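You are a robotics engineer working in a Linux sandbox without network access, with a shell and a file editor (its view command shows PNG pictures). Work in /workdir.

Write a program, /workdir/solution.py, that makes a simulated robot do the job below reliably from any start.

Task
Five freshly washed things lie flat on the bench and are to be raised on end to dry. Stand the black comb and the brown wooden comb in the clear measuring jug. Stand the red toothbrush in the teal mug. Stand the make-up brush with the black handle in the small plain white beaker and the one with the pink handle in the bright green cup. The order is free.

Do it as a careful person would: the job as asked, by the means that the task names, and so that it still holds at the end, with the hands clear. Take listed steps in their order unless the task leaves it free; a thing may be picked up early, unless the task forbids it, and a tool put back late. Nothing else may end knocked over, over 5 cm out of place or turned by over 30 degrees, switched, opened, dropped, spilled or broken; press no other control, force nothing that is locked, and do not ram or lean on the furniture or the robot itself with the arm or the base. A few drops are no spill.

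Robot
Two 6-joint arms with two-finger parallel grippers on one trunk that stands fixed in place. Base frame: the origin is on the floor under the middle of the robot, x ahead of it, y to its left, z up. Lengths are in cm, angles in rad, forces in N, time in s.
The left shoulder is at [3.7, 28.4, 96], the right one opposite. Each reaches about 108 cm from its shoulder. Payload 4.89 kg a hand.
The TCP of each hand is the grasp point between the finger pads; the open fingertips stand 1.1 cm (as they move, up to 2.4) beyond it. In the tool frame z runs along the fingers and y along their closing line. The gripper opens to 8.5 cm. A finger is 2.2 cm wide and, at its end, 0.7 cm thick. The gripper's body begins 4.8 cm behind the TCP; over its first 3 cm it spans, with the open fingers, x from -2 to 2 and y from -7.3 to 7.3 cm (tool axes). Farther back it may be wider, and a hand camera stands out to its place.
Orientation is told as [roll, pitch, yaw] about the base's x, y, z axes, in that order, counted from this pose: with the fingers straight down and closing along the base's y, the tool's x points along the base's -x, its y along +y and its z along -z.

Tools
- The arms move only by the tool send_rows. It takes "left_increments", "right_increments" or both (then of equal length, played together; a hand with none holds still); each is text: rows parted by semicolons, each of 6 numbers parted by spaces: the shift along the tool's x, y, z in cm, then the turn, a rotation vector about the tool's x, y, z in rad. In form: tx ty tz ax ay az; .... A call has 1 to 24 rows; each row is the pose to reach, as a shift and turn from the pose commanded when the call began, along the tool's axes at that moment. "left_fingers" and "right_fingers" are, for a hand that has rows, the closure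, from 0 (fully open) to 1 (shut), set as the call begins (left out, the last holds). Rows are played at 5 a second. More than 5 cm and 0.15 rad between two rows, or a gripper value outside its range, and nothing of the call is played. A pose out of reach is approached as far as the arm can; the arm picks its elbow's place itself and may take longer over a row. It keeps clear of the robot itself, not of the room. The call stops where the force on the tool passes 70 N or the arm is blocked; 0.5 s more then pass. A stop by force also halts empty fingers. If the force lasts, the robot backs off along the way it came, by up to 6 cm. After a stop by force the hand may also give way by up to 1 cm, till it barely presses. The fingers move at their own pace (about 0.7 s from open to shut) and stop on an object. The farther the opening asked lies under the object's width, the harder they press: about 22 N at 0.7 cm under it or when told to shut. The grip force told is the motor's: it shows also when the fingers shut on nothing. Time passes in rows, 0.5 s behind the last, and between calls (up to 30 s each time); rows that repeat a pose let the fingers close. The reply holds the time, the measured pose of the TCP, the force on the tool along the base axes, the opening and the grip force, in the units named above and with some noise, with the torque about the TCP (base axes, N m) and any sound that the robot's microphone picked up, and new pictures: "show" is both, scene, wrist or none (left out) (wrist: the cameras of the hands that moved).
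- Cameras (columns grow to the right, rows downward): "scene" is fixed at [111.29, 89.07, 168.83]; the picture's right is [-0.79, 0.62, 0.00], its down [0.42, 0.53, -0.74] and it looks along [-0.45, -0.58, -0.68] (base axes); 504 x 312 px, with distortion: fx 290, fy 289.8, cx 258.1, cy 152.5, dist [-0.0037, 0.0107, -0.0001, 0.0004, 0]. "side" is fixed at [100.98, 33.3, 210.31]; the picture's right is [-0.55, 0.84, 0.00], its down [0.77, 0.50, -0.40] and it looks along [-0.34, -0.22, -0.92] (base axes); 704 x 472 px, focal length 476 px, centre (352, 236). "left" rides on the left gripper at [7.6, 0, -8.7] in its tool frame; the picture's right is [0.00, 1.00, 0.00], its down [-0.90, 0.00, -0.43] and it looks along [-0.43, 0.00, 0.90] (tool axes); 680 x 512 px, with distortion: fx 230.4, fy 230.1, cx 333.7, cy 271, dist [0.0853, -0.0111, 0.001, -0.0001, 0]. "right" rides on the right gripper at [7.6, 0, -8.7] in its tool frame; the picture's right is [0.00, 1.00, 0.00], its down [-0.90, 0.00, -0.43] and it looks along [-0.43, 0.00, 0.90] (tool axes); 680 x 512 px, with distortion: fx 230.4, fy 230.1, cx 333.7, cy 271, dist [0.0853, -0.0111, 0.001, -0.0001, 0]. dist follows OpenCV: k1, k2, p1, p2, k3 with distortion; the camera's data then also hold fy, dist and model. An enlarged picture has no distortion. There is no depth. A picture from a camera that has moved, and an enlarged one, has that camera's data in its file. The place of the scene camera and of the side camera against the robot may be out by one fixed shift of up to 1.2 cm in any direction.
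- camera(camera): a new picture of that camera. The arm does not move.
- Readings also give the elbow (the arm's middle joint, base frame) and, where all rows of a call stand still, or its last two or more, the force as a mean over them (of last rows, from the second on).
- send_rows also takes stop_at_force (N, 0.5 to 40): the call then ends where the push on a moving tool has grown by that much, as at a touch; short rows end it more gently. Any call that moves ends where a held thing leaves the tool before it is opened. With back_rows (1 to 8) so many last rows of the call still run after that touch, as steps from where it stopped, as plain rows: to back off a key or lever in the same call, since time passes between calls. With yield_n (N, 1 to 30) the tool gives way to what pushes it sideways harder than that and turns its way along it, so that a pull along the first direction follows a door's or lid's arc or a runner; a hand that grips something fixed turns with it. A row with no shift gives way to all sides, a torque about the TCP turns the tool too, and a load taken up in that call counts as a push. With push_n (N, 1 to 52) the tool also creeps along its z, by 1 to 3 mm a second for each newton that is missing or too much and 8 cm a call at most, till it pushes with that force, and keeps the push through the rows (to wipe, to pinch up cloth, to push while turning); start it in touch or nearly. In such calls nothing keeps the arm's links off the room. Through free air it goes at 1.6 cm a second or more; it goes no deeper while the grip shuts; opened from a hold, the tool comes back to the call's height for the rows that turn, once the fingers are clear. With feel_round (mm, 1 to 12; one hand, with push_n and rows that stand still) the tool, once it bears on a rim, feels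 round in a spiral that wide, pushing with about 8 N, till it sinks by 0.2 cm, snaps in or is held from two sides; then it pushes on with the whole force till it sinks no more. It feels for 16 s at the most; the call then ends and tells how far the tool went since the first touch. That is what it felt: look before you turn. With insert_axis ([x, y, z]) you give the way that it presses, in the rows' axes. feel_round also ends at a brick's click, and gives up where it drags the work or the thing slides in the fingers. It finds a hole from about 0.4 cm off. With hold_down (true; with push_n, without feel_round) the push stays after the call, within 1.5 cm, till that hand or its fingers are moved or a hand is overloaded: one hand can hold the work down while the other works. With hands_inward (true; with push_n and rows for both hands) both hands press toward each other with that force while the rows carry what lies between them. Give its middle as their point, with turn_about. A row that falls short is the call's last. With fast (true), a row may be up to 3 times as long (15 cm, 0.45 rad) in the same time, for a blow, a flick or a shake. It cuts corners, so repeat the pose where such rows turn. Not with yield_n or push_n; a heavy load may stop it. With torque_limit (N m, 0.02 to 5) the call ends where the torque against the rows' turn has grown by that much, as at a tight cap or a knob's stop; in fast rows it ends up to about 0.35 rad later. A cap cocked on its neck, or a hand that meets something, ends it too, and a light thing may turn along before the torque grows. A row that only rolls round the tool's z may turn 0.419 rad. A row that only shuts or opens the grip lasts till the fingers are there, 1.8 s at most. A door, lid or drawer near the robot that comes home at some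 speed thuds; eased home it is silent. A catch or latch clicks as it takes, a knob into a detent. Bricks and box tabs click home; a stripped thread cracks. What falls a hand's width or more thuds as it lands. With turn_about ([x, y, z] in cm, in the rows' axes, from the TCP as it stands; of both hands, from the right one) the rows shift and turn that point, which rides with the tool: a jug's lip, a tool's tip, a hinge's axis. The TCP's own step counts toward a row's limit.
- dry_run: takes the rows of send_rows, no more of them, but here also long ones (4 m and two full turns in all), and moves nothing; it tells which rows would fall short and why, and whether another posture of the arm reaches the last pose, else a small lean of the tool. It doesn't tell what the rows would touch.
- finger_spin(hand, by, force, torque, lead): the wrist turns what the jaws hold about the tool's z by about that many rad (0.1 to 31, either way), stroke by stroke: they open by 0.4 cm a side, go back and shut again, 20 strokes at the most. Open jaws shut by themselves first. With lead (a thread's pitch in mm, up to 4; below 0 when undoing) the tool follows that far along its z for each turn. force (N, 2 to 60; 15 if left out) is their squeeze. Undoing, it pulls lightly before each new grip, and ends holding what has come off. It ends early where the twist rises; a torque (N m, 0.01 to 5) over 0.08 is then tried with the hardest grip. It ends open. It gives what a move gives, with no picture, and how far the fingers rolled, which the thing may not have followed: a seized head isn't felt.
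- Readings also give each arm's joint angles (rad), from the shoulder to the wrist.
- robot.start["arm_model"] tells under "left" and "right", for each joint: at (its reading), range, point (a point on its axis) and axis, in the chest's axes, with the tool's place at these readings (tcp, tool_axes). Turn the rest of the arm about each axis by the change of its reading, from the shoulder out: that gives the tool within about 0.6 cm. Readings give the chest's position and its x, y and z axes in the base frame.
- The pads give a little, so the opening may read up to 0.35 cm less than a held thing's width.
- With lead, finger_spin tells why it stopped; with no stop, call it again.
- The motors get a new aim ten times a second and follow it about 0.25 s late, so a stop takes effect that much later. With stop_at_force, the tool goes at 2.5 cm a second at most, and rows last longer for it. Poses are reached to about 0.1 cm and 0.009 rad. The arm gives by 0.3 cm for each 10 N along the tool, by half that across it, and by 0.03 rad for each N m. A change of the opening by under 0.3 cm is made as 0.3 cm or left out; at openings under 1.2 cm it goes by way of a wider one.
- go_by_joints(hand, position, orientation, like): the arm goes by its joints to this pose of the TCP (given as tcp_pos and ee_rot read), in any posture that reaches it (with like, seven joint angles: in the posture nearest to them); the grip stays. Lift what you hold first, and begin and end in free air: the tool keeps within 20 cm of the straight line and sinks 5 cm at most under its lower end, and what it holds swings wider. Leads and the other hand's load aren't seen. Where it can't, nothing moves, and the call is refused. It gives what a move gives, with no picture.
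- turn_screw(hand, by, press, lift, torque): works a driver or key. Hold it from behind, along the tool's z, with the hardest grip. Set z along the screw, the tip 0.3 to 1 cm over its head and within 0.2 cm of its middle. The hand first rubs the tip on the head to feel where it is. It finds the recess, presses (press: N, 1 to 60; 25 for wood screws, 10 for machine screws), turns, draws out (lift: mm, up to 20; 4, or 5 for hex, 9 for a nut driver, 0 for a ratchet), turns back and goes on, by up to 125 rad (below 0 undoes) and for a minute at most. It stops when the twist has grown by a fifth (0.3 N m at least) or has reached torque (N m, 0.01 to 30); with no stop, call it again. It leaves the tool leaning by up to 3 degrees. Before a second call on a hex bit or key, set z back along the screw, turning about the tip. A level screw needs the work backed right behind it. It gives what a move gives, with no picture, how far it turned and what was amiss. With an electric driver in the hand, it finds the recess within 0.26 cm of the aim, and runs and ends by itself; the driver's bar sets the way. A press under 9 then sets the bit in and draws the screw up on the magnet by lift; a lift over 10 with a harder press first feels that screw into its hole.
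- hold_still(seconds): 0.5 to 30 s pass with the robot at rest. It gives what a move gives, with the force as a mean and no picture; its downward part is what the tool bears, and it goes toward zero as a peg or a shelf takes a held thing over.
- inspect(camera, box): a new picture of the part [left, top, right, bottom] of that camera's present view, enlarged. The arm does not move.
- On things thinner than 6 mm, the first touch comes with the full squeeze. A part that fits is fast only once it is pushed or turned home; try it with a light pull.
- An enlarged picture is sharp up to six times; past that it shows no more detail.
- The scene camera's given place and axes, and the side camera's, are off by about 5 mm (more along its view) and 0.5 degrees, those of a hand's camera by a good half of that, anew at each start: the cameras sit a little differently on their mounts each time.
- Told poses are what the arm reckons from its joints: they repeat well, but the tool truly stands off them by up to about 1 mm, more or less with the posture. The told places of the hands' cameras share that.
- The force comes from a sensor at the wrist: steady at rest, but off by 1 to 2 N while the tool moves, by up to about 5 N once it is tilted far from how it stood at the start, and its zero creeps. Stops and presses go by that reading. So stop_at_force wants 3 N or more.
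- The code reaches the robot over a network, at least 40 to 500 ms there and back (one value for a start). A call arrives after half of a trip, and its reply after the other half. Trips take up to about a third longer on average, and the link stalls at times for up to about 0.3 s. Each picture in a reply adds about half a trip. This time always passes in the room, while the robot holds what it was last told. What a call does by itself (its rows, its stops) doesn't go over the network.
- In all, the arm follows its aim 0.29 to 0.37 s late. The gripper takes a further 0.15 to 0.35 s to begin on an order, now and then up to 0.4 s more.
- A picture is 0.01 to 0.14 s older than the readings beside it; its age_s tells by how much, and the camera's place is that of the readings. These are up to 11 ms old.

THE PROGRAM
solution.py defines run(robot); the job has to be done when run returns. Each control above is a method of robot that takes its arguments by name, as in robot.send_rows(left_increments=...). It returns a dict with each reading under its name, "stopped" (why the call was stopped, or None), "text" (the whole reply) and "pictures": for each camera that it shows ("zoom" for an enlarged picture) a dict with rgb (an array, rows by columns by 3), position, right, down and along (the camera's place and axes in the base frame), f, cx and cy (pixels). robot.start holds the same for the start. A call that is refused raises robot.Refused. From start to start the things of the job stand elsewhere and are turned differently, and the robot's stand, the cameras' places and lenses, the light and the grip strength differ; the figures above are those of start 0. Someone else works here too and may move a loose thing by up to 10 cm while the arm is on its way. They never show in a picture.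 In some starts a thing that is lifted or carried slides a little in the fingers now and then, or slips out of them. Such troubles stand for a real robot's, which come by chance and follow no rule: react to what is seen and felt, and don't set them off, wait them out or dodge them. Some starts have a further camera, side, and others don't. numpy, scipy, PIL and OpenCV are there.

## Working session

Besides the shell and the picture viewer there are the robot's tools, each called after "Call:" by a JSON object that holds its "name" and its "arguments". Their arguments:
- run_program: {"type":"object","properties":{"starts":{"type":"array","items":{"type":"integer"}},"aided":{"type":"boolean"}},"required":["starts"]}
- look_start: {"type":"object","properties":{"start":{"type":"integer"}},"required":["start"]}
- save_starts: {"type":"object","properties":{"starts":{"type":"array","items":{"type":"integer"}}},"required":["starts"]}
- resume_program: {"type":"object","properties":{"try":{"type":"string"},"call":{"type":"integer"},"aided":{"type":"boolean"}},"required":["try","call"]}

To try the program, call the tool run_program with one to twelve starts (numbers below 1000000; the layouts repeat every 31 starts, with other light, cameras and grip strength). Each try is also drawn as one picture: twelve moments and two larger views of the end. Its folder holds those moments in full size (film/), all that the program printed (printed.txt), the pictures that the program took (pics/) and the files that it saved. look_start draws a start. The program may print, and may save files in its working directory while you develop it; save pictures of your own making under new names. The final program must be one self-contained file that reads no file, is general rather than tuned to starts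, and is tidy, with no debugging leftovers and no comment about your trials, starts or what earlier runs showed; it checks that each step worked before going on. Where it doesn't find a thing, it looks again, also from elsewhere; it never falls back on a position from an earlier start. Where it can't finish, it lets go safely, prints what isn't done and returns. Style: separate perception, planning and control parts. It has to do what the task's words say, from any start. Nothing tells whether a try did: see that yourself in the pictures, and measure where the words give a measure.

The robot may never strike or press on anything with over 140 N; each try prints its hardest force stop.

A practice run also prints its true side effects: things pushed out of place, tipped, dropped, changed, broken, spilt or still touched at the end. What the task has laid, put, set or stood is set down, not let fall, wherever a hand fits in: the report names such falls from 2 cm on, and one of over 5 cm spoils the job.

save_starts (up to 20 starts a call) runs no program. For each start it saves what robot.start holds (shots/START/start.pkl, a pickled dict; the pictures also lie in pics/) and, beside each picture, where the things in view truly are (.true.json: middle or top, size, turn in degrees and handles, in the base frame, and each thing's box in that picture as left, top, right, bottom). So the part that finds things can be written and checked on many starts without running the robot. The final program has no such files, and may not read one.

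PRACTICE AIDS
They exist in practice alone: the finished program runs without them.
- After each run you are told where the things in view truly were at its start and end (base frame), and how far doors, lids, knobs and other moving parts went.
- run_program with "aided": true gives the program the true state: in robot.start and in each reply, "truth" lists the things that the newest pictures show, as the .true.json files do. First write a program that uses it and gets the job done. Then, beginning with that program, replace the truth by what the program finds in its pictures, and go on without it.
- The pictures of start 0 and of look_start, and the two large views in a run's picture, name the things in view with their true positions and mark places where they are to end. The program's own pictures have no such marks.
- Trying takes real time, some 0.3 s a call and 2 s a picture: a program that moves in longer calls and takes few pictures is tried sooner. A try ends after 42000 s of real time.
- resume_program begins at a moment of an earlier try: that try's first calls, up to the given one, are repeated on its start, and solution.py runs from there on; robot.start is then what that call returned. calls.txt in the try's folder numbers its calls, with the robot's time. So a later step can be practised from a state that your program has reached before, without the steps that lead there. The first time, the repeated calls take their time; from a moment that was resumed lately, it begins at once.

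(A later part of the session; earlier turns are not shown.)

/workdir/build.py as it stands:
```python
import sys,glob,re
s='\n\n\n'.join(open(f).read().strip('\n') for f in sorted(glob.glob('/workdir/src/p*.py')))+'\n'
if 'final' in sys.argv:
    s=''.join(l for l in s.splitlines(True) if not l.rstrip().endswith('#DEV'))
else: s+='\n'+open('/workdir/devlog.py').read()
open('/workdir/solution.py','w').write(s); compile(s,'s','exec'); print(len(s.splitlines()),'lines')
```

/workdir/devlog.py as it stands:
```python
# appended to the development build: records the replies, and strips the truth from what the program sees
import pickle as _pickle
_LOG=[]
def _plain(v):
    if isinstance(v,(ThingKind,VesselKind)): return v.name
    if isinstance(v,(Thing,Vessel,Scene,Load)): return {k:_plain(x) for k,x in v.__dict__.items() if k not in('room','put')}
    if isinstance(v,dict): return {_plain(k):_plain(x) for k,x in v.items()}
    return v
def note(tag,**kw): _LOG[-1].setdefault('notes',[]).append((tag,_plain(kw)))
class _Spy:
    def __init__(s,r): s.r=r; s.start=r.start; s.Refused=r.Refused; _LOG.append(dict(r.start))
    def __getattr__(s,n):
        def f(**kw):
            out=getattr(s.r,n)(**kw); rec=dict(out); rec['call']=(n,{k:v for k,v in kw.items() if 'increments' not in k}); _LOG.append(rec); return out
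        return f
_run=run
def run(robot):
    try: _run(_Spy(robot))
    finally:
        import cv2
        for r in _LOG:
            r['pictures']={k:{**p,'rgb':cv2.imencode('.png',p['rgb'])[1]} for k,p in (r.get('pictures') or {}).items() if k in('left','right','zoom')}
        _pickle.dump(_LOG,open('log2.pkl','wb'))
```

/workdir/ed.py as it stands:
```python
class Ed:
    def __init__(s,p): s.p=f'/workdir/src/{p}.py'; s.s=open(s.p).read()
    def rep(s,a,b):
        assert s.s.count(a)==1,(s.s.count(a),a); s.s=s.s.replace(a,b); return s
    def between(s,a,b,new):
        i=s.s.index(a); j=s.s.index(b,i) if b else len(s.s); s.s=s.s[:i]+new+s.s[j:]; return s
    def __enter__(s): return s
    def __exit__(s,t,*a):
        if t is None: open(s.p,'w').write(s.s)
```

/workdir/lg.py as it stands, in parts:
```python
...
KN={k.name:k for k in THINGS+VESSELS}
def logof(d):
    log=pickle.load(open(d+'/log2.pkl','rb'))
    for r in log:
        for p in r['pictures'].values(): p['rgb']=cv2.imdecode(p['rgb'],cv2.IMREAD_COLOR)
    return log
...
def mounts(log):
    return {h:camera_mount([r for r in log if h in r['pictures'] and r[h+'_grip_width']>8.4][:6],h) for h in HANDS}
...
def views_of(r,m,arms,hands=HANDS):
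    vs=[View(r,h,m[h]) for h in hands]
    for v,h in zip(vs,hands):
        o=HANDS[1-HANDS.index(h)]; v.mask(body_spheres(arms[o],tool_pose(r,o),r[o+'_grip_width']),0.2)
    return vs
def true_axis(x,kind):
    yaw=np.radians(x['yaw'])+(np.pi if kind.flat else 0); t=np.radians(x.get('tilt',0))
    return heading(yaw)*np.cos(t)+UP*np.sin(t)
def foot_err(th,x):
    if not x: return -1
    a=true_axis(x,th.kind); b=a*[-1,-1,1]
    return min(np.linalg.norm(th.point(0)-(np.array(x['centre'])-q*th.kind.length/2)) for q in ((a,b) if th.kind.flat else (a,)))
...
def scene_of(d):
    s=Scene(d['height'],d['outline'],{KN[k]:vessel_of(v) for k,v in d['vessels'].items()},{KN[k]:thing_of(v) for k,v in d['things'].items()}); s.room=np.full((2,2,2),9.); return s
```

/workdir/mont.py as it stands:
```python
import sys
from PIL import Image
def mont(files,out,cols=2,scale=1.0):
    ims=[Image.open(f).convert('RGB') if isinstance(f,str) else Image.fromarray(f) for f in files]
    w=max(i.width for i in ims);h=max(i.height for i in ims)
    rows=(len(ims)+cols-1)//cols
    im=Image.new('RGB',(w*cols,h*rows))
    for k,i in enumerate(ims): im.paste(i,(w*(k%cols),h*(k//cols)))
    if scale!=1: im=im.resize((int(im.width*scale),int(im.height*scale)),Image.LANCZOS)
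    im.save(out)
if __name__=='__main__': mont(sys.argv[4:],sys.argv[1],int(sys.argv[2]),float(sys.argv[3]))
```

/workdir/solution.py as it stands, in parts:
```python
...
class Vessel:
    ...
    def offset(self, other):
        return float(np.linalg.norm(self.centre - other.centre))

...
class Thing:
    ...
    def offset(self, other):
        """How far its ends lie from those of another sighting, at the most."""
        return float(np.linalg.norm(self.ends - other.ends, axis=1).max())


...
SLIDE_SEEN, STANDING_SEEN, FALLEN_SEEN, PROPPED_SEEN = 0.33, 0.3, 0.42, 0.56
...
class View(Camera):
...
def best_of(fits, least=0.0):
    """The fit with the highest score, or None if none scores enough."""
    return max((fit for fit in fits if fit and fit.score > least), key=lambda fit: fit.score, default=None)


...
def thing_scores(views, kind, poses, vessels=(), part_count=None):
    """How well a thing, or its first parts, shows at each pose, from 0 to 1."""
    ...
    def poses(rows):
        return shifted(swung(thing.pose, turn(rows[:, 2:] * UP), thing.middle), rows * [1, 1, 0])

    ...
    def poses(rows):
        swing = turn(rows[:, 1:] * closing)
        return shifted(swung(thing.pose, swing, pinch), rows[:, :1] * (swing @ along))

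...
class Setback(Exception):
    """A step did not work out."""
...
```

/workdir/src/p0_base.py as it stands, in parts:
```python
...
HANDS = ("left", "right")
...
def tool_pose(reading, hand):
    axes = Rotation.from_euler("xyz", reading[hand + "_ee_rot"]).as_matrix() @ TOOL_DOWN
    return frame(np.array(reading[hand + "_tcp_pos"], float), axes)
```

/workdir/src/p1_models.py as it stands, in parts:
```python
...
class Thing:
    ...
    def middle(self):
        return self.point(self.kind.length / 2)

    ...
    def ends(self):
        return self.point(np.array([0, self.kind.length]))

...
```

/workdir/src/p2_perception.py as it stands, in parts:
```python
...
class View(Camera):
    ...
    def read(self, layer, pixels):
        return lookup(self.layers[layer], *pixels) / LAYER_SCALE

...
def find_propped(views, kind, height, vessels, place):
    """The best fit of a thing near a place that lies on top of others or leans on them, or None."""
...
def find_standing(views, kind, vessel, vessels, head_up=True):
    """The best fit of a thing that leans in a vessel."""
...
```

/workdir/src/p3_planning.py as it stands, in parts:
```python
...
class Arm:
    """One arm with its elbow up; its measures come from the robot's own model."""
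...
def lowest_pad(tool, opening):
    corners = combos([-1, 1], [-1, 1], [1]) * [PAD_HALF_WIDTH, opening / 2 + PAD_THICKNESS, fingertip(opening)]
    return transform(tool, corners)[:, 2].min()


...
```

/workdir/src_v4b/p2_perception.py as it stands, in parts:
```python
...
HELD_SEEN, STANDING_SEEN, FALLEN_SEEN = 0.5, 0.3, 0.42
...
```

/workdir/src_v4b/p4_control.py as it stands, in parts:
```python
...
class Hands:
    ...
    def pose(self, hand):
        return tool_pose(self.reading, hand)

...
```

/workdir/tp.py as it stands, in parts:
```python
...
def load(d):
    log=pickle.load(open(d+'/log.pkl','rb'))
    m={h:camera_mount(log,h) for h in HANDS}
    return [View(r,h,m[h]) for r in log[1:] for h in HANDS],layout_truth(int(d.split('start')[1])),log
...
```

```bash
cd /workdir && python3 - <<'E'
import pickle,numpy as np
R=sum([pickle.load(open(f'/workdir/r76{x}.pkl','rb')) for x in 'abc'],[])
for r in sorted(R,key=lambda r:max(r[7]))[:28]: print(r[0][5:],r[1],r[2][:7],'e0 %.1f | e %.1f o %.1f'%(r[3],r[4],r[6]),*[np.round(x,2) for x in r[7:9]])
E
cat > t78.py <<'E'
exec(open('/workdir/lg.py').read())
# fits of a brush dropped into a wrong vessel, against the truth
for d in sys.argv[1:]:
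    log=logof(d); m=mounts(log); arms={h:Arm(log[0],h) for h in HANDS}
    i0=[i for i,r in enumerate(log) if any(t=='slip' for t,n in r.get('notes',[]))][0]
    kind=KN[[n for t,n in log[i0]['notes'] if t=='slip'][0]['kind']]
    L=[(r,n) for r in log[i0:] for t,n in r.get('notes',[]) if t=='look'][:3]
    vs=[v for r,n in L for v in views_of(r,m,arms,n['hands'])]; sc=scene_of(L[0][1]['scene']); ves=list(sc.vessels.values())
    x=[x for r,n in L for x in r['truth'] if x['name']=='make-up brush' and x['centre'][2]>89][0]
    place=np.r_[x['centre'][:2],sc.height]; v=min(ves,key=lambda v:np.linalg.norm(v.centre-place))
    print(d,kind.name,v.kind.name,x['centre'],true_axis(x,kind).round(2))
    for nm,f in (('standing',find_standing(vs,kind,v,ves)),('head down',find_standing(vs,kind,v,ves,False)),('propped',find_propped(vs,kind,sc.height,ves,place))):
        if f: print('  ',nm,round(f.score,2),f.middle.round(1),f.pose[:3,0].round(2),'low end %.1f'%f.ends[:,2].min(),'foot err %.1f'%foot_err(f,x))
E
python3 t78.py runs/035_start101 runs/034_start101 runs/034_start103 runs/034_start94 runs/033_start101 runs/033_start103 runs/033_start94
```

```text
032_start94 332 black m e0 0.6 | e 6.7 o 6.7 [0. 0.] [0.06 0.11]
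032_start94 344 black m e0 0.9 | e 4.2 o 3.8 [0. 0.] [0.16 0.  ]
032_start94 354 black m e0 0.7 | e 4.8 o 4.7 [0. 0.] [0.09 0.15]
032_start94 366 black m e0 0.6 | e 5.5 o 5.7 [0. 0.] [0.07 0.16]
017_start94 369 black m e0 0.6 | e 6.5 o 6.4 [0. 0.] [0.03 0.08]
017_start94 381 black m e0 0.5 | e 3.1 o 2.8 [0. 0.] [0.01 0.08]
035_start101 78 black m e0 4.8 | e 2.0 o 4.5 [0. 0.] [0.02 0.63]
017_start94 393 black m e0 0.9 | e 4.3 o 4.3 [0. 0.] [0.15 0.05]
012_start73 300 brown c e0 0.9 | e 0.3 o 0.7 [0.13 0.16] [0.21 0.76]
018_start104 149 brown c e0 3.6 | e 0.3 o 3.6 [0.18 0.  ] [0.44 0.78]
021_start97 147 brown c e0 3.8 | e 0.2 o 3.9 [0.22 0.  ] [0.69 0.81]
033_start94 383 black c e0 3.5 | e 0.1 o 3.4 [0.25 0.  ] [0.8  0.84]
034_start101 78 black m e0 4.9 | e 0.8 o 4.3 [0.28 0.  ] [0.45 0.78]
017_start94 334 brown c e0 1.8 | e 0.5 o 1.4 [0.3 0.2] [0.57 0.81]
030_start94 284 brown c e0 2.8 | e 0.2 o 2.7 [0.32 0.  ] [0.58 0.74]
021_start114 199 brown c e0 3.1 | e 0.2 o 3.1 [0.36 0.  ] [0.86 0.87]
017_start93 164 black c e0 2.1 | e 0.3 o 2.4 [0.37 0.  ] [0.69 0.52]
017_start100 216 brown c e0 1.3 | e 1.5 o 2.7 [0.4  0.16] [0.5 0.5]
031_start94 163 black c e0 3.4 | e 0.3 o 3.5 [0.42 0.09] [0.89 0.7 ]
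012_start72 168 brown c e0 1.4 | e 0.1 o 1.4 [0.42 0.19] [0.71 0.77]
016_start85 145 brown c e0 0.2 | e 0.2 o 0.2 [0.39 0.46] [0.4  0.52]
012_start65 134 black c e0 0.1 | e 0.1 o 0.1 [0.49 0.48] [0.47 0.52]
034_start94 80 black m e0 1.8 | e 10.0 o 10.1 [0.   0.51] [0.25 0.24]
027_start200 166 brown c e0 2.1 | e 0.2 o 1.9 [0.51 0.  ] [0.8  0.86]
035_start101 351 brown c e0 2.8 | e 0.2 o 3.0 [0.51 0.  ] [0.84 0.42]
018_start97 286 brown c e0 1.4 | e 0.2 o 1.4 [0.53 0.  ] [0.83 0.9 ]
027_start200 136 black c e0 2.1 | e 0.2 o 2.2 [0.53 0.  ] [0.91 0.87]
017_start97 124 black m e0 3.0 | e 0.9 o 2.1 [0.53 0.  ] [0.83 0.52]
runs/035_start101 black make-up brush bright green cup [69.3, -12.6, 92.7] [0.64 0.13 0.75]
   standing 0.58 [ 69.7 -12.5  92.5] [0.61 0.09 0.79] low end 86.6 foot err 0.9
   head down 0.13 [ 69.9 -13.4  92.6] [-0.58 -0.15 -0.8 ] low end 86.6 foot err 14.9
   propped 0.59 [ 71.3 -12.1  91.5] [0.36 0.05 0.93] low end 84.7 foot err 4.8
runs/034_start101 black make-up brush bright green cup [69.4, -12.7, 92.7] [0.63 0.17 0.75]
   standing 0.54 [ 69.7 -12.8  92.5] [0.6  0.16 0.79] low end 86.6 foot err 0.8
   head down 0.14 [ 64.7 -13.9  93.7] [ 0.24  0.15 -0.96] low end 86.6 foot err 13.9
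   propped 0.57 [ 71.3 -12.2  91.5] [0.35 0.08 0.93] low end 84.6 foot err 4.8
runs/034_start103 black make-up brush bright green cup [69.6, -5.8, 92.7] [0.57 0.23 0.79]
   standing 0.53 [69.9 -5.6 92.4] [0.57 0.24 0.79] low end 86.6 foot err 0.5
   head down 0.13 [70.5 -6.8 92.7] [-0.52 -0.25 -0.82] low end 86.6 foot err 15.1
runs/034_start94 black make-up brush teal mug [85.8, -31.0, 93.4] [0.3  0.38 0.87]
   standing 0.46 [ 86.1 -30.6  93.6] [0.24 0.29 0.93] low end 86.7 foot err 1.3
   head down 0.33 [ 86.1 -32.2  93.4] [-0.31  0.3  -0.9 ] low end 86.7 foot err 14.0
runs/033_start101 black make-up brush bright green cup [69.3, -12.7, 92.7] [0.59 0.05 0.81]
   standing 0.59 [ 69.7 -12.7  92.5] [0.61 0.04 0.79] low end 86.6 foot err 0.2
   head down 0.15 [ 64.6 -13.7  93.7] [ 0.24  0.15 -0.96] low end 86.6 foot err 14.4
runs/033_start103 black make-up brush bright green cup [70.2, -5.8, 93.1] [0.44 0.2  0.87]
   standing 0.48 [70.5 -5.8 92.9] [0.49 0.21 0.85] low end 86.6 foot err 0.1
   head down 0.13 [65.4 -8.  93.8] [ 0.24  0.01 -0.97] low end 86.6 foot err 14.7
runs/033_start94 black make-up brush teal mug [85.6, -30.9, 93.4] [0.32 0.37 0.87]
   standing 0.46 [ 85.9 -30.5  93.6] [0.25 0.26 0.93] low end 86.7 foot err 1.5
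   head down 0.31 [ 87.2 -32.5  94. ] [-0.11 -0.09 -0.99] low end 86.7 foot err 15.3
```

```bash
cd /workdir && cat > e25.py <<'E'
from ed import Ed
with Ed('p2_perception') as e:
    e.rep("SLIDE_SEEN, STANDING_SEEN, FALLEN_SEEN, PROPPED_SEEN = 0.33, 0.3, 0.42, 0.56",
          "HELD_SEEN, SLIDE_SEEN = 0.15, 0.33\nSTANDING_SEEN, FALLEN_SEEN, PROPPED_SEEN = 0.3, 0.42, 0.56")
    e.rep("    return best_of(fits, PROPPED_SEEN)","    return best_of((fit for fit in fits if fit.ends[:, 2].min() > height - 0.7), PROPPED_SEEN)")
    e.rep('''def refit_held(views, load, tool, vessels):''','''def handle_scores(views, kind, poses, vessels):
    """How well a thing's handle shows at each pose, view by view."""
    return np.array([thing_scores([view], kind, poses, vessels, 1) for view in views])


def refit_held(views, load, tool, vessels):''')
    e.rep("        return np.array([thing_scores([view], thing.kind, poses(rows), vessels, 1) for view in views])","        return handle_scores(views, thing.kind, poses(rows), vessels)")
with Ed('p5_job') as e:
    e.between("        load, tool = self.load, self.hands.pose(self.load.hand)\n        seen = best_of([refit_held","    def vessel_is_there",
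'''        load, tool, vessels = self.load, self.hands.pose(self.load.hand), self.scene.vessels.values()
        thought, seen = Thing(load.kind, tool @ load.hold), refit_held(views, load, tool, vessels)
        self.log += f" h{handle_scores(views, load.kind, thought.pose[None], vessels).max():.2f}+{seen.score:.2f} {seen.offset(thought):.1f}"  #DEV
        if seen.score > SLIDE_SEEN and seen.offset(thought) > 1.0:
            self.load = replace(load, hold=np.linalg.inv(tool) @ seen.pose)
            return False
        if handle_scores(views, load.kind, thought.pose[None], vessels).max() < HELD_SEEN:
            raise Setback("it does not show where the fingers were thought to hold it")
        return True

''')
E
python3 e25.py && python3 t78.py runs/035_start101 && python3 build.py && cat faults.py >> solution.py
```

```text
runs/035_start101 black make-up brush bright green cup [69.3, -12.6, 92.7] [0.64 0.13 0.75]
   standing 0.58 [ 69.7 -12.5  92.5] [0.61 0.09 0.79] low end 86.6 foot err 0.9
   head down 0.13 [ 69.9 -13.4  92.6] [-0.58 -0.15 -0.8 ] low end 86.6 foot err 14.9
2071 lines
```

Call:
{"name": "run_program", "arguments": {"starts": [101,221,222], "aided": true}}

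```text
start 101: the program ran to its end; ended at 608 s after 215 calls; force stops 0; side effects: none; picture: runs/036_start101/film.png
truly, at the start (base frame, cm): toothbrush middle [72.6, -56.3, 86.7], turned 105.0 degrees; tooth mug top [80.6, -23.3, 86.5], turned -146.0 degrees; comb middle [74.4, 49.2, 86.2], turned -104.0 degrees; bench jug top [72.2, 3.4, 86.4], turned 97.0 degrees; comb middle [61.2, 45.6, 86.2], turned 94.0 degrees; make-up brush middle [86.3, -6.0, 87.0], turned -86.0 degrees; rinse beaker top [62.8, 20.8, 86.5], turned 4.0 degrees; make-up brush middle [91.2, -6.0, 87.0], turned -95.0 degrees; soda cup top [67.6, -13.2, 86.5], turned -36.0 degrees; rinsing beaker middle [62.8, 20.8, 90.0], turned 4.0 degrees; weighing cup middle [67.6, -13.2, 89.8], turned -36.0 degrees; bench jug middle [72.0, 4.8, 93.2], turned 97.0 degrees; tooth mug middle [80.6, -23.3, 91.0], turned -146.0 degrees; ultraviolet steriliser box start button middle [87.8, 25.9, 91.2], slid to -0.0 (shut 0.0, open 0.3)
truly, at the end (base frame, cm): toothbrush middle [82.8, -22.8, 95.5], turned 16.0 degrees; tooth mug top [80.6, -23.3, 86.5], turned -146.0 degrees; comb middle [76.4, 4.5, 95.8], turned -164.0 degrees; bench jug top [72.2, 3.4, 86.4], turned 97.0 degrees; comb middle [72.2, 0.7, 96.2], turned 86.0 degrees; make-up brush middle [64.1, 22.1, 93.9], turned 29.0 degrees; rinse beaker top [62.8, 20.8, 86.5], turned 4.0 degrees; make-up brush middle [70.3, -12.4, 93.9], turned 12.0 degrees; soda cup top [67.6, -13.2, 86.5], turned -37.0 degrees
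truly, parts that move: ultraviolet steriliser box start button slides from 0 (shut) to 3 (open) mm: -0 at the start, -0 to -0 on the way, -0 at the end; brush washer switch slides from 0 (shut) to 18 (open) mm: 0 at the start, 0 to 0 on the way, 0 at the end; brush washer pad turns from 0 (shut) to 360 (open) degrees: 0 at the start, 0 to 0 on the way, 0 at the end; electric toothbrush power button slides from 0 (shut) to 3 (open) mm: -0 at the start, -0 to -0 on the way, -0 at the end; ultraviolet steriliser box lid turns from 0 (shut) to 100 (open) degrees: -0 at the start, -0 to -0 on the way, -0 at the end; wax warmer dial turns from 0 (shut) to 180 (open) degrees: 0 at the start, 0 to 0 on the way, 0 at the end; straightener arm turns from 0 (shut) to 9 (open) degrees: 9 at the start, 9 to 9 on the way, 9 at the end; ultrasonic cleaner start button slides from 0 (shut) to 3 (open) mm: -0 at the start, -0 to -0 on the way, -0 at the end
survey 86.25 [0.71, 0.75, 0.7, 0.52] [('black m', 0.71, 0), ('pink ma', 0.78, 0), ('red too', 0.81, 0), ('black c', 0.8, 0), ('brown c', 0.92, 0)]
  probe [ 66. -41.] 86.03
FAULT black m wrong
black m t-0.04
Setback: dropped on purpose. Looking at the bench again.
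survey 86.03 [0.74, 0.66, 0.66, 0.54] [('pink ma', 0.79, 0), ('red too', 0.82, 0), ('black c', 0.76, 0), ('brown c', 0.9, 0)]
  fallen black make-up brush (0.55, array([ 69.7, -12.9,  92.5]), array([0.58, 0.17, 0.79]))
  sight 0.55 0.0
  sight 0.55 0.0
black m t+9.06 h0.77+0.02 0.5 v0.78 0.1 v0.75 0.1 st 0.70
pink ma t-0.01 h0.94+0.40 0.6 v0.71 0.1 v0.74 0.1 st 0.62
red too t-0.00 h0.91+0.03 0.1 v0.78 0.0 v0.77 0.1 st 0.41
black c t+0.04 h0.95+0.02 0.1 v0.35 0.1 v0.37 0.1 st 0.65
brown c t+0.04 h0.91+0.08 0.3 v0.42 0.3 v0.45 0.2 st 0.54
survey 86.03 [0.68, 0.67, 0.59, 0.45] [('black m', 0.51, 1), ('pink ma', 0.43, 1), ('red too', 0.64, 1), ('black c', 0.57, 1), ('brown c', 0.69, 1)]
All five things are seen standing in their vessels.

start 221: the program ran to its end; ended at 686 s after 257 calls; force stops 0; side effects: none; picture: runs/036_start221/film.png
truly, at the start (base frame, cm): toothbrush middle [72.2, -53.6, 86.7], turned -73.0 degrees; tooth mug top [75.1, -25.5, 86.5], turned 16.0 degrees; comb middle [75.0, 45.0, 86.2], turned -90.0 degrees; bench jug top [67.4, 11.7, 86.4], turned 95.0 degrees; comb middle [61.8, 46.2, 86.2], turned -107.0 degrees; make-up brush middle [86.3, -6.0, 87.0], turned -86.0 degrees; rinse beaker top [77.0, -11.6, 86.5], turned 81.0 degrees; make-up brush middle [91.2, -6.0, 87.0], turned -95.0 degrees; soda cup top [63.4, -8.2, 86.5], turned 150.0 degrees; weighing cup middle [63.4, -8.2, 89.8], turned 150.0 degrees; tooth mug middle [75.1, -25.5, 91.0], turned 16.0 degrees; bench jug middle [67.3, 13.1, 93.2], turned 95.0 degrees; rinsing beaker middle [77.0, -11.6, 90.0], turned 81.0 degrees; heated roller middle [90.0, -19.5, 89.0], turned -90.0 degrees; heated roller middle [90.0, -29.9, 89.0], turned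 -90.0 degrees; heated roller middle [91.2, -24.7, 89.0], turned -90.0 degrees
truly, at the end (base frame, cm): toothbrush middle [77.3, -24.9, 95.5], turned 16.0 degrees; tooth mug top [75.1, -25.5, 86.5], turned 16.0 degrees; comb middle [67.5, 12.6, 94.5], turned -116.0 degrees; bench jug top [68.0, 11.5, 86.4], turned 98.0 degrees; comb middle [69.0, 14.0, 96.6], turned -139.0 degrees; make-up brush middle [78.7, -10.6, 93.9], turned 31.0 degrees; rinse beaker top [77.1, -11.5, 86.5], turned 82.0 degrees; make-up brush middle [66.2, -7.3, 93.9], turned 18.0 degrees; soda cup top [63.6, -8.1, 86.5], turned 149.0 degrees
truly, parts that move: electric toothbrush power button slides from 0 (shut) to 3 (open) mm: -0 at the start, -0 to -0 on the way, -0 at the end; ultraviolet steriliser box start button slides from 0 (shut) to 3 (open) mm: -0 at the start, -0 to -0 on the way, -0 at the end; brush washer switch slides from 0 (shut) to 18 (open) mm: 0 at the start, 0 to 0 on the way, 0 at the end; ultraviolet steriliser box lid turns from 0 (shut) to 100 (open) degrees: -0 at the start, -0 to -0 on the way, -0 at the end; brush washer pad turns from 0 (shut) to 360 (open) degrees: 0 at the start, 0 to 0 on the way, 0 at the end; straightener arm turns from 0 (shut) to 9 (open) degrees: 9 at the start, 9 to 9 on the way, 9 at the end; wax warmer dial turns from 0 (shut) to 180 (open) degrees: 0 at the start, 0 to 0 on the way, 0 at the end; hair straightener heat slider slides from 0 (shut) to 24 (open) mm: 0 at the start, 0 to 0 on the way, 0 at the end
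survey 86.25 [0.56, 0.68, 0.62, 0.54] [('black m', 0.73, 0), ('pink ma', 0.8, 0), ('red too', 0.85, 0), ('black c', 0.67, 0), ('brown c', 0.81, 0)]
  probe [ 78. -41.] 85.99
  plan black make-up brush right [4.5  0.26 0.1  0.  ] False 6
  sight 0.54 1.0
black m t+0.85 t+0.81 t-0.02 t-0.01 h0.75+0.13 0.5 v0.70 0.0 v0.71 0.0 st 0.61
pink ma t-0.03 h0.93+0.50 0.6 v0.77 0.1 v0.78 0.1 st 0.65
red too t-0.00 h0.98+0.09 0.2 v0.79 0.1 v0.77 0.1 st 0.48
black c t+0.03
Setback: it slipped out of the fingers. Looking at the bench again.
survey 85.99 [0.49, 0.57, 0.48, 0.53] [('black m', 0.54, 1), ('pink ma', 0.33, 1), ('red too', 0.6, 1), ('black c', 0.7, 0), ('brown c', 0.85, 0)]
black c t+0.05
Setback: it slipped out of the fingers. Looking at the bench again.
survey 85.99 [0.51, 0.57, 0.48, 0.53] [('black m', 0.5, 1), ('pink ma', 0.33, 1), ('red too', 0.6, 1), ('black c', 0.71, 0), ('brown c', 0.85, 0)]
  bump left [ 69.2  11.7 107.7] 0.8
brown c t+0.04 h0.38+0.48 5.2 h0.74+0.06 1.9 v0.48 0.1 v0.46 0.1 st 0.70
  watcher 14.3
black c t+0.05 h0.99+0.04 0.2 v0.28 0.1 v0.26 0.1 st 0.49
survey 85.99 [0.49, 0.57, 0.48, 0.44] [('black m', 0.5, 1), ('pink ma', 0.33, 1), ('red too', 0.6, 1), ('black c', 0.49, 1), ('brown c', 0.56, 1)]
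All five things are seen standing in their vessels.

start 222: the program ran to its end; ended at 616 s after 204 calls; force stops 0; side effects: none; picture: runs/036_start222/film.png
truly, at the start (base frame, cm): toothbrush middle [69.5, -59.1, 86.7], turned -58.0 degrees; tooth mug top [62.0, -35.0, 86.5], turned 154.0 degrees; comb middle [75.1, 48.0, 86.2], turned 61.0 degrees; bench jug top [67.8, 13.7, 86.4], turned -15.0 degrees; comb middle [69.2, 28.8, 86.2], turned 161.0 degrees; make-up brush middle [86.3, -16.0, 87.0], turned -86.0 degrees; rinse beaker top [62.1, -3.5, 86.5], turned 65.0 degrees; make-up brush middle [91.2, -16.0, 87.0], turned -95.0 degrees; soda cup top [64.8, -18.2, 86.5], turned -35.0 degrees; tooth mug middle [62.0, -35.0, 91.0], turned 154.0 degrees; bench jug middle [69.2, 13.3, 93.2], turned -15.0 degrees; weighing cup middle [64.8, -18.2, 89.8], turned -35.0 degrees; rinsing beaker middle [62.1, -3.5, 90.0], turned 65.0 degrees; ultraviolet steriliser box start button middle [87.8, 15.9, 91.2], slid to -0.0 (shut 0.0, open 0.3); heated roller middle [90.0, -39.9, 89.0], turned -90.0 degrees; heated roller middle [90.0, -29.5, 89.0], turned -90.0 degrees
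truly, at the end (base frame, cm): toothbrush middle [64.3, -35.0, 95.5], turned 1.0 degrees; comb middle [69.1, 9.5, 95.8], turned 101.0 degrees; bench jug top [67.8, 13.7, 86.4], turned -15.0 degrees; comb middle [70.2, 17.7, 98.2], turned -121.0 degrees; make-up brush middle [63.4, -2.9, 93.5], turned 27.0 degrees; rinse beaker top [62.1, -3.5, 86.5], turned 65.0 degrees; make-up brush middle [67.5, -17.6, 93.9], turned 13.0 degrees; soda cup top [64.8, -18.2, 86.5], turned -35.0 degrees; tooth mug middle [62.0, -35.0, 91.0], turned 154.0 degrees
truly, parts that move: ultraviolet steriliser box start button slides from 0 (shut) to 3 (open) mm: -0 at the start, -0 to -0 on the way, -0 at the end; brush washer pad turns from 0 (shut) to 360 (open) degrees: 0 at the start, 0 to 0 on the way, 0 at the end; ultraviolet steriliser box lid turns from 0 (shut) to 100 (open) degrees: -0 at the start, -0 to -0 on the way, -0 at the end; brush washer switch slides from 0 (shut) to 18 (open) mm: 0 at the start, 0 to 0 on the way, 0 at the end; nail lamp timer button slides from 0 (shut) to 3 (open) mm: -0 at the start, -0 to -0 on the way, -0 at the end; roller heater switch slides from 0 (shut) to 18 (open) mm: 0 at the start, 0 to 0 on the way, 0 at the end; wax warmer dial turns from 0 (shut) to 180 (open) degrees: 0 at the start, 0 to 0 on the way, 0 at the end; straightener arm turns from 0 (shut) to 9 (open) degrees: 9 at the start, 9 to 9 on the way, 9 at the end
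survey 86.25 [0.7, 0.71, 0.7, 0.53] [('black m', 0.75, 0), ('pink ma', 0.81, 0), ('red too', 0.8, 0), ('black c', 0.72, 0), ('brown c', 0.79, 0)]
  probe [ 81. -41.] 85.98
black m t-0.04 h0.72+0.60 1.0 h0.79+0.00 0.0 v0.71 0.2 v0.73 0.2 st 0.73
pink ma t+0.01 h0.87+0.10 0.2 v0.80 0.2 v0.77 0.2 st 0.67
red too t+0.01 h0.83+0.70 1.1 h0.94+0.01 0.1 v0.76 0.1 v0.77 0.1 st 0.69
black c t+0.02
Setback: it slipped out of the fingers. Looking at the bench again.
survey 85.98 [0.64, 0.67, 0.58, 0.55] [('black m', 0.62, 1), ('pink ma', 0.51, 1), ('red too', 0.61, 1), ('black c', 0.71, 0), ('brown c', 0.86, 0)]
black c t+0.01 h0.93+0.07 0.3 v0.36 0.3 v0.35 0.3 st 0.48
  watcher 10.2
brown c t+0.03 h0.88+0.02 0.2 v0.33 0.2 v0.33 0.2 st 0.53
survey 85.98 [0.64, 0.67, 0.57, 0.47] [('black m', 0.62, 1), ('pink ma', 0.48, 1), ('red too', 0.61, 1), ('black c', 0.46, 1), ('brown c', 0.71, 1)]
All five things are seen standing in their vessels.
```

```bash
cd /workdir; cat > t79.py <<'E'
exec(open('/workdir/lg.py').read())
for d in sys.argv[1:]:
    log=pickle.load(open(d+'/log2.pkl','rb'))
    for i,r in enumerate(log):
        for t,n in r.get('notes',[]):
            if t=='slip' and r[n['hand']+'_grip_width']<1:
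                h=n['hand']; j=max(k for k in range(i+1) if log[k].get('call',(0,{}))[1].get(h+'_fingers')==1)
                print(d[5:],n['kind'][:7],'shut',j,'pad %.2f'%lowest_pad(tool_pose(log[j],h),log[j][h+'_grip_width']),[(log[k][h+'_grip_width'],round(log[k][h+'_grasp_force']),round(log[k][h+'_tcp_pos'][2]-log[j][h+'_tcp_pos'][2],1)) for k in range(j,i+1)],np.round(log[j][h+'_ee_rot'],2),np.round(r[h+'_ee_rot'],2))
E
python3 t79.py runs/036_* runs/035_* runs/034_* runs/03[0-3]_* runs/027_* runs/024_* runs/021_* runs/018_*
```

```text
036_start221 black c shut 141 pad 85.99 [(2.81, 36, 0.0), (2.81, 36, 1.4), (0.0, 26, 4.5)] [-0.    0.63  1.57] [-0.    0.63  1.57]
036_start221 black c shut 168 pad 85.98 [(2.81, 36, 0.0), (2.81, 36, 1.4), (2.81, 36, 4.5), (2.81, 36, 4.5), (0.0, 26, 15.0)] [-0.    0.63  1.61] [-0.01  0.63  1.61]
036_start222 black c shut 116 pad 85.96 [(2.81, 41, 0.0), (2.81, 41, 1.4), (2.81, 40, 4.5), (2.81, 41, 4.5), (2.81, 40, 4.5), (0.0, 34, 36.6)] [ 0.    0.63 -2.07] [ 0.16  0.44 -1.92]
035_start101 black c shut 222 pad 86.01 [(2.8, 23, 0.0), (2.8, 23, 1.5), (2.8, 23, 4.5), (2.8, 23, 4.5), (2.8, 23, 4.5), (0.0, 16, 36.0)] [-0.    0.63  1.33] [-0.    0.63  1.33]
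035_start101 black c shut 302 pad 86.01 [(2.8, 23, 0.0), (2.8, 22, 1.4), (2.8, 22, 4.5), (2.8, 22, 4.5), (0.0, 19, 15.4)] [0.   0.63 1.43] [-0.    0.63  1.43]
034_start101 black c shut 222 pad 86.02 [(2.8, 23, 0.0), (2.8, 23, 1.4), (2.8, 22, 4.4), (2.8, 23, 4.4), (2.8, 23, 4.4), (0.0, 17, 11.7)] [-0.    0.63  1.34] [-0.    0.63  1.34]
034_start101 black c shut 304 pad 86.04 [(2.8, 23, 0.0), (2.8, 23, 1.5), (2.8, 23, 4.4), (2.8, 23, 4.4), (0.0, 19, 19.0)] [0.   0.62 1.33] [0.   0.62 1.34]
034_start101 brown c shut 346 pad 86.00 [(2.8, 23, 0.0), (2.8, 23, 1.4), (0.0, 17, 4.5)] [-0.    0.49 -1.5 ] [-0.    0.49 -1.5 ]
030_start210 red too shut 82 pad 86.04 [(0.59, 24, 0.0), (0.0, 18, 1.6)] [0.01 0.49 0.35] [0.01 0.49 0.35]
030_start96 red too shut 732 pad 86.02 [(0.49, 28, 0.0), (0.49, 28, 1.5), (0.49, 28, 4.5), (0.49, 28, 4.5), (0.49, 29, 4.5), (0.0, 22, 12.3)] [ 0.    0.63 -1.58] [ 0.    0.62 -1.58]
030_start96 red too shut 826 pad 85.99 [(0.49, 28, 0.0), (0.49, 28, 1.5), (0.49, 28, 4.6), (0.49, 29, 4.5), (0.49, 28, 4.5), (0.0, 22, 15.5)] [-0.    0.63 -1.52] [-0.    0.63 -1.52]
031_start94 brown c shut 190 pad 86.00 [(2.81, 26, 0.0), (2.81, 27, 1.4), (2.81, 27, 4.4), (0.0, 20, 16.0)] [0.   0.49 2.1 ] [-0.    0.49  2.1 ]
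031_start96 red too shut 93 pad 86.02 [(0.59, 30, 0.0), (0.59, 29, 1.5), (0.59, 30, 4.6), (0.0, 23, 17.8)] [ 0.    0.63 -3.04] [ 0.    0.63 -3.04]
032_start93 brown c shut 204 pad 86.00 [(2.81, 30, 0.0), (2.81, 30, 1.5), (0.0, 24, 4.5)] [0.   0.   0.07] [0.   0.   0.07]
032_start93 brown c shut 230 pad 85.99 [(2.81, 30, 0.0), (2.81, 30, 1.4), (2.81, 30, 4.4), (0.0, 23, 17.4)] [ 0.   -0.01  0.08] [ 0.  -0.   0.5]
033_start101 red too shut 252 pad 86.07 [(0.6, 22, 0.0), (0.6, 22, 1.5), (0.6, 22, 4.5), (0.6, 22, 4.5), (0.6, 21, 4.5), (0.0, 17, 16.8)] [0.01 0.62 1.85] [0.   0.62 1.85]
033_start94 red too shut 287 pad 86.15 [(0.59, 25, 0.0), (0.59, 26, 1.5), (0.59, 26, 4.5), (0.59, 26, 4.5), (0.59, 26, 4.5), (0.0, 21, 13.4)] [-0.    0.62 -1.57] [-0.    0.62 -1.57]
027_start199 red too shut 102 pad 86.09 [(0.6, 27, 0.0), (0.6, 26, 1.5), (0.6, 27, 4.5), (0.6, 26, 4.5), (0.6, 26, 4.5), (0.0, 21, 28.0)] [ 0.    0.63 -2.96] [ 0.22  0.6  -2.64]
027_start210 black c shut 130 pad 86.02 [(2.81, 25, 0.0), (2.81, 25, 1.4), (2.81, 24, 4.4), (2.81, 25, 4.4), (2.81, 25, 4.4), (0.0, 21, 16.5)] [0.   0.64 1.59] [0.   0.63 1.59]
027_start210 black c shut 161 pad 86.02 [(2.81, 25, 0.0), (2.81, 25, 1.4), (2.81, 25, 4.4), (2.81, 25, 4.4), (2.81, 25, 32.6), (0.0, 18, 32.6)] [-0.    0.63  1.96] [-0.52  0.3   1.24]
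024_start164 black c shut 130 pad 85.99 [(2.79, 26, 0.0), (2.79, 26, 1.4), (2.79, 26, 4.4), (2.79, 26, 4.4), (2.79, 26, 4.5), (0.0, 18, 14.9)] [-0.    0.63  1.57] [-0.    0.62  1.57]
024_start164 brown c shut 191 pad 85.99 [(2.79, 26, 0.0), (2.79, 27, 1.4), (2.79, 26, 4.5), (2.79, 26, 4.5), (0.0, 21, 13.3)] [-0.    0.63  1.3 ] [-0.    0.63  1.3 ]
024_start173 black c shut 112 pad 85.96 [(1.6, 29, 0.0), (1.6, 29, 1.6), (1.6, 29, 4.6), (1.6, 28, 17.6), (0.0, 23, 17.6)] [ 0.    0.26 -1.32] [-0.05  0.05  0.49]
024_start182 red too shut 83 pad 86.06 [(0.61, 32, 0.0), (0.61, 32, 1.5), (0.61, 32, 4.5), (0.61, 32, 4.5), (0.61, 32, 4.5), (0.61, 32, 28.0), (0.0, 24, 28.0)] [-0.    0.63  1.67] [-0.55 -0.22  0.71]
024_start182 red too shut 124 pad 86.05 [(0.48, 32, 0.0), (0.0, 28, 1.5)] [0.   0.63 0.63] [0.   0.63 0.63]
024_start182 black c shut 158 pad 86.03 [(1.6, 34, 0.0), (1.6, 34, 1.5), (1.6, 34, 30.1), (1.6, 34, 4.5), (1.6, 34, 23.6), (1.6, 34, 23.5), (0.0, 27, 3.0)] [ 0.    0.26 -0.95] [-0.    0.26  1.57]
024_start182 black c shut 197 pad 85.99 [(2.79, 34, 0.0), (2.79, 33, 1.5), (2.79, 34, 4.5), (2.79, 33, 4.5), (0.0, 20, 23.1)] [-0.    0.63  1.57] [-0.    0.63  1.57]
024_start182 brown c shut 237 pad 85.99 [(2.79, 34, 0.0), (2.79, 33, 1.5), (2.79, 34, 4.4), (2.79, 34, 4.4), (0.0, 22, 11.1)] [-0.    0.49  1.56] [-0.    0.49  1.57]
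021_start114 red too shut 82 pad 86.08 [(0.61, 34, 0.0), (0.61, 34, 1.5), (0.61, 34, 4.5), (0.61, 33, 4.5), (0.61, 33, 4.5), (0.0, 27, 28.0)] [0.   0.63 2.08] [-0.36  0.52  1.58]
021_start137 black c shut 129 pad 85.98 [(2.79, 45, 0.0), (2.79, 45, 1.5), (0.0, 32, 4.4)] [-0.    0.63  2.59] [-0.    0.63  2.59]
021_start137 black c shut 158 pad 86.00 [(2.79, 45, 0.0), (2.79, 45, 1.5), (2.79, 45, 4.5), (2.79, 45, 4.5), (0.0, 32, 22.5)] [0.   0.63 2.61] [0.   0.63 2.61]
018_start101 black c shut 119 pad 86.04 [(2.8, 23, 0.0), (2.8, 23, 1.4), (2.8, 23, 4.4), (2.8, 23, 4.4), (2.8, 23, 4.4), (0.0, 17, 18.7)] [-0.    0.63  1.3 ] [-0.    0.63  1.3 ]
018_start106 red too shut 84 pad 86.05 [(0.59, 40, 0.0), (0.59, 40, 1.5), (0.59, 40, 4.5), (0.59, 40, 4.5), (0.59, 40, 4.5), (0.0, 33, 28.0)] [ 0.    0.62 -2.97] [ 0.1   0.62 -2.83]
018_start108 black c shut 111 pad 85.96 [(2.82, 27, 0.0), (2.82, 27, 1.4), (2.82, 27, 4.4), (2.82, 27, 4.4), (2.82, 27, 4.4), (0.0, 22, 16.6)] [ 0.    0.49 -1.7 ] [ 0.    0.49 -1.7 ]
018_start108 black c shut 142 pad 85.97 [(2.82, 27, 0.0), (2.82, 28, 1.4), (2.82, 27, 4.4), (2.82, 26, 4.4), (2.82, 27, 36.5), (0.0, 22, 36.4)] [ 0.    0.49 -1.69] [ 0.53 -0.02 -0.92]
018_start97 black m shut 42 pad 86.04 [(1.16, 22, 0.0), (1.16, 22, 1.5), (1.16, 22, 4.5), (1.16, 22, 17.6), (0.0, 17, 15.1)] [-0.11  0.28  1.63] [0.   0.28 1.57]
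018_start97 black c shut 205 pad 85.96 [(2.8, 22, 0.0), (2.8, 21, 1.5), (2.8, 22, 4.5), (2.8, 22, 4.5), (2.8, 22, 4.5), (0.0, 18, 30.0)] [-0.    0.62  1.56] [-0.    0.62  1.56]
```

```bash
cd /workdir && python3 build.py final && cp solution.py final_v5.py && rm -rf src_v5 && cp -r src src_v5
grep -nE "DEV|self\.log|note\(|open\(|pickle|truth|import os|traceback" solution.py; awk 'length>120{print FILENAME": "FNR}' solution.py; python3 -m pyflakes solution.py 2>&1 | head
python3 - <<'E'
import ast,re,collections
s=open('/workdir/solution.py').read(); t=ast.parse(s)
names=[n.name for n in ast.walk(t) if isinstance(n,(ast.FunctionDef,ast.ClassDef))]
for n in t.body:
    if isinstance(n,ast.Assign):
        names+=[x.id for tg in n.targets for x in ast.walk(tg) if isinstance(x,ast.Name)]
    if isinstance(n,(ast.Import,ast.ImportFrom)): names+=[a.asname or a.name for a in n.names]
print('unused',[n for n in set(names) if len(re.findall(r'\b'+n+r'\b',s))<2 and not n.startswith('__')])
# undefined globals
import builtins,dis
ns={}; exec(compile(s,'s','exec'),ns)
def walk(c):
    for i in dis.get_instructions(c):
        if i.opname=='LOAD_GLOBAL' and i.argval not in ns and not hasattr(builtins,i.argval): print('undefined',i.argval,c.co_name)
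    for k in c.co_consts:
        if hasattr(k,'co_code'): walk(k)
walk(compile(s,'s','exec'))
E
grep -n "print(" solution.py; grep -niE "start [0-9]|trial |earlier run|practice|layout" solution.py; sed -n '/def hold_is_steady/,/def vessel_is_there/p' solution.py
```

```text
2025 lines
python3.13: No module named pyflakes
unused ['run']
2001:                print(f"Setback: {setback}. Looking at the bench again.")
2011:                print(f"The hands may not be clear: {setback}.")
2020:        print(f"The work was broken off: {error!r}.")
2023:        print(f"Not done: the {kind.name} is not seen standing in the {kind.vessel.name}.")
2025:        print("All five things are seen standing in their vessels.")
    def hold_is_steady(self, views):
        """Tell whether the held thing still sits in the fingers as was thought; if not, note how it does."""
        load, tool, vessels = self.load, self.hands.pose(self.load.hand), self.scene.vessels.values()
        thought, seen = Thing(load.kind, tool @ load.hold), refit_held(views, load, tool, vessels)
        if seen.score > SLIDE_SEEN and seen.offset(thought) > 1.0:
            self.load = replace(load, hold=np.linalg.inv(tool) @ seen.pose)
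            return False
        if handle_scores(views, load.kind, thought.pose[None], vessels).max() < HELD_SEEN:
            raise Setback("it does not show where the fingers were thought to hold it")
        return True

    def vessel_is_there(self, views, trusted):
```

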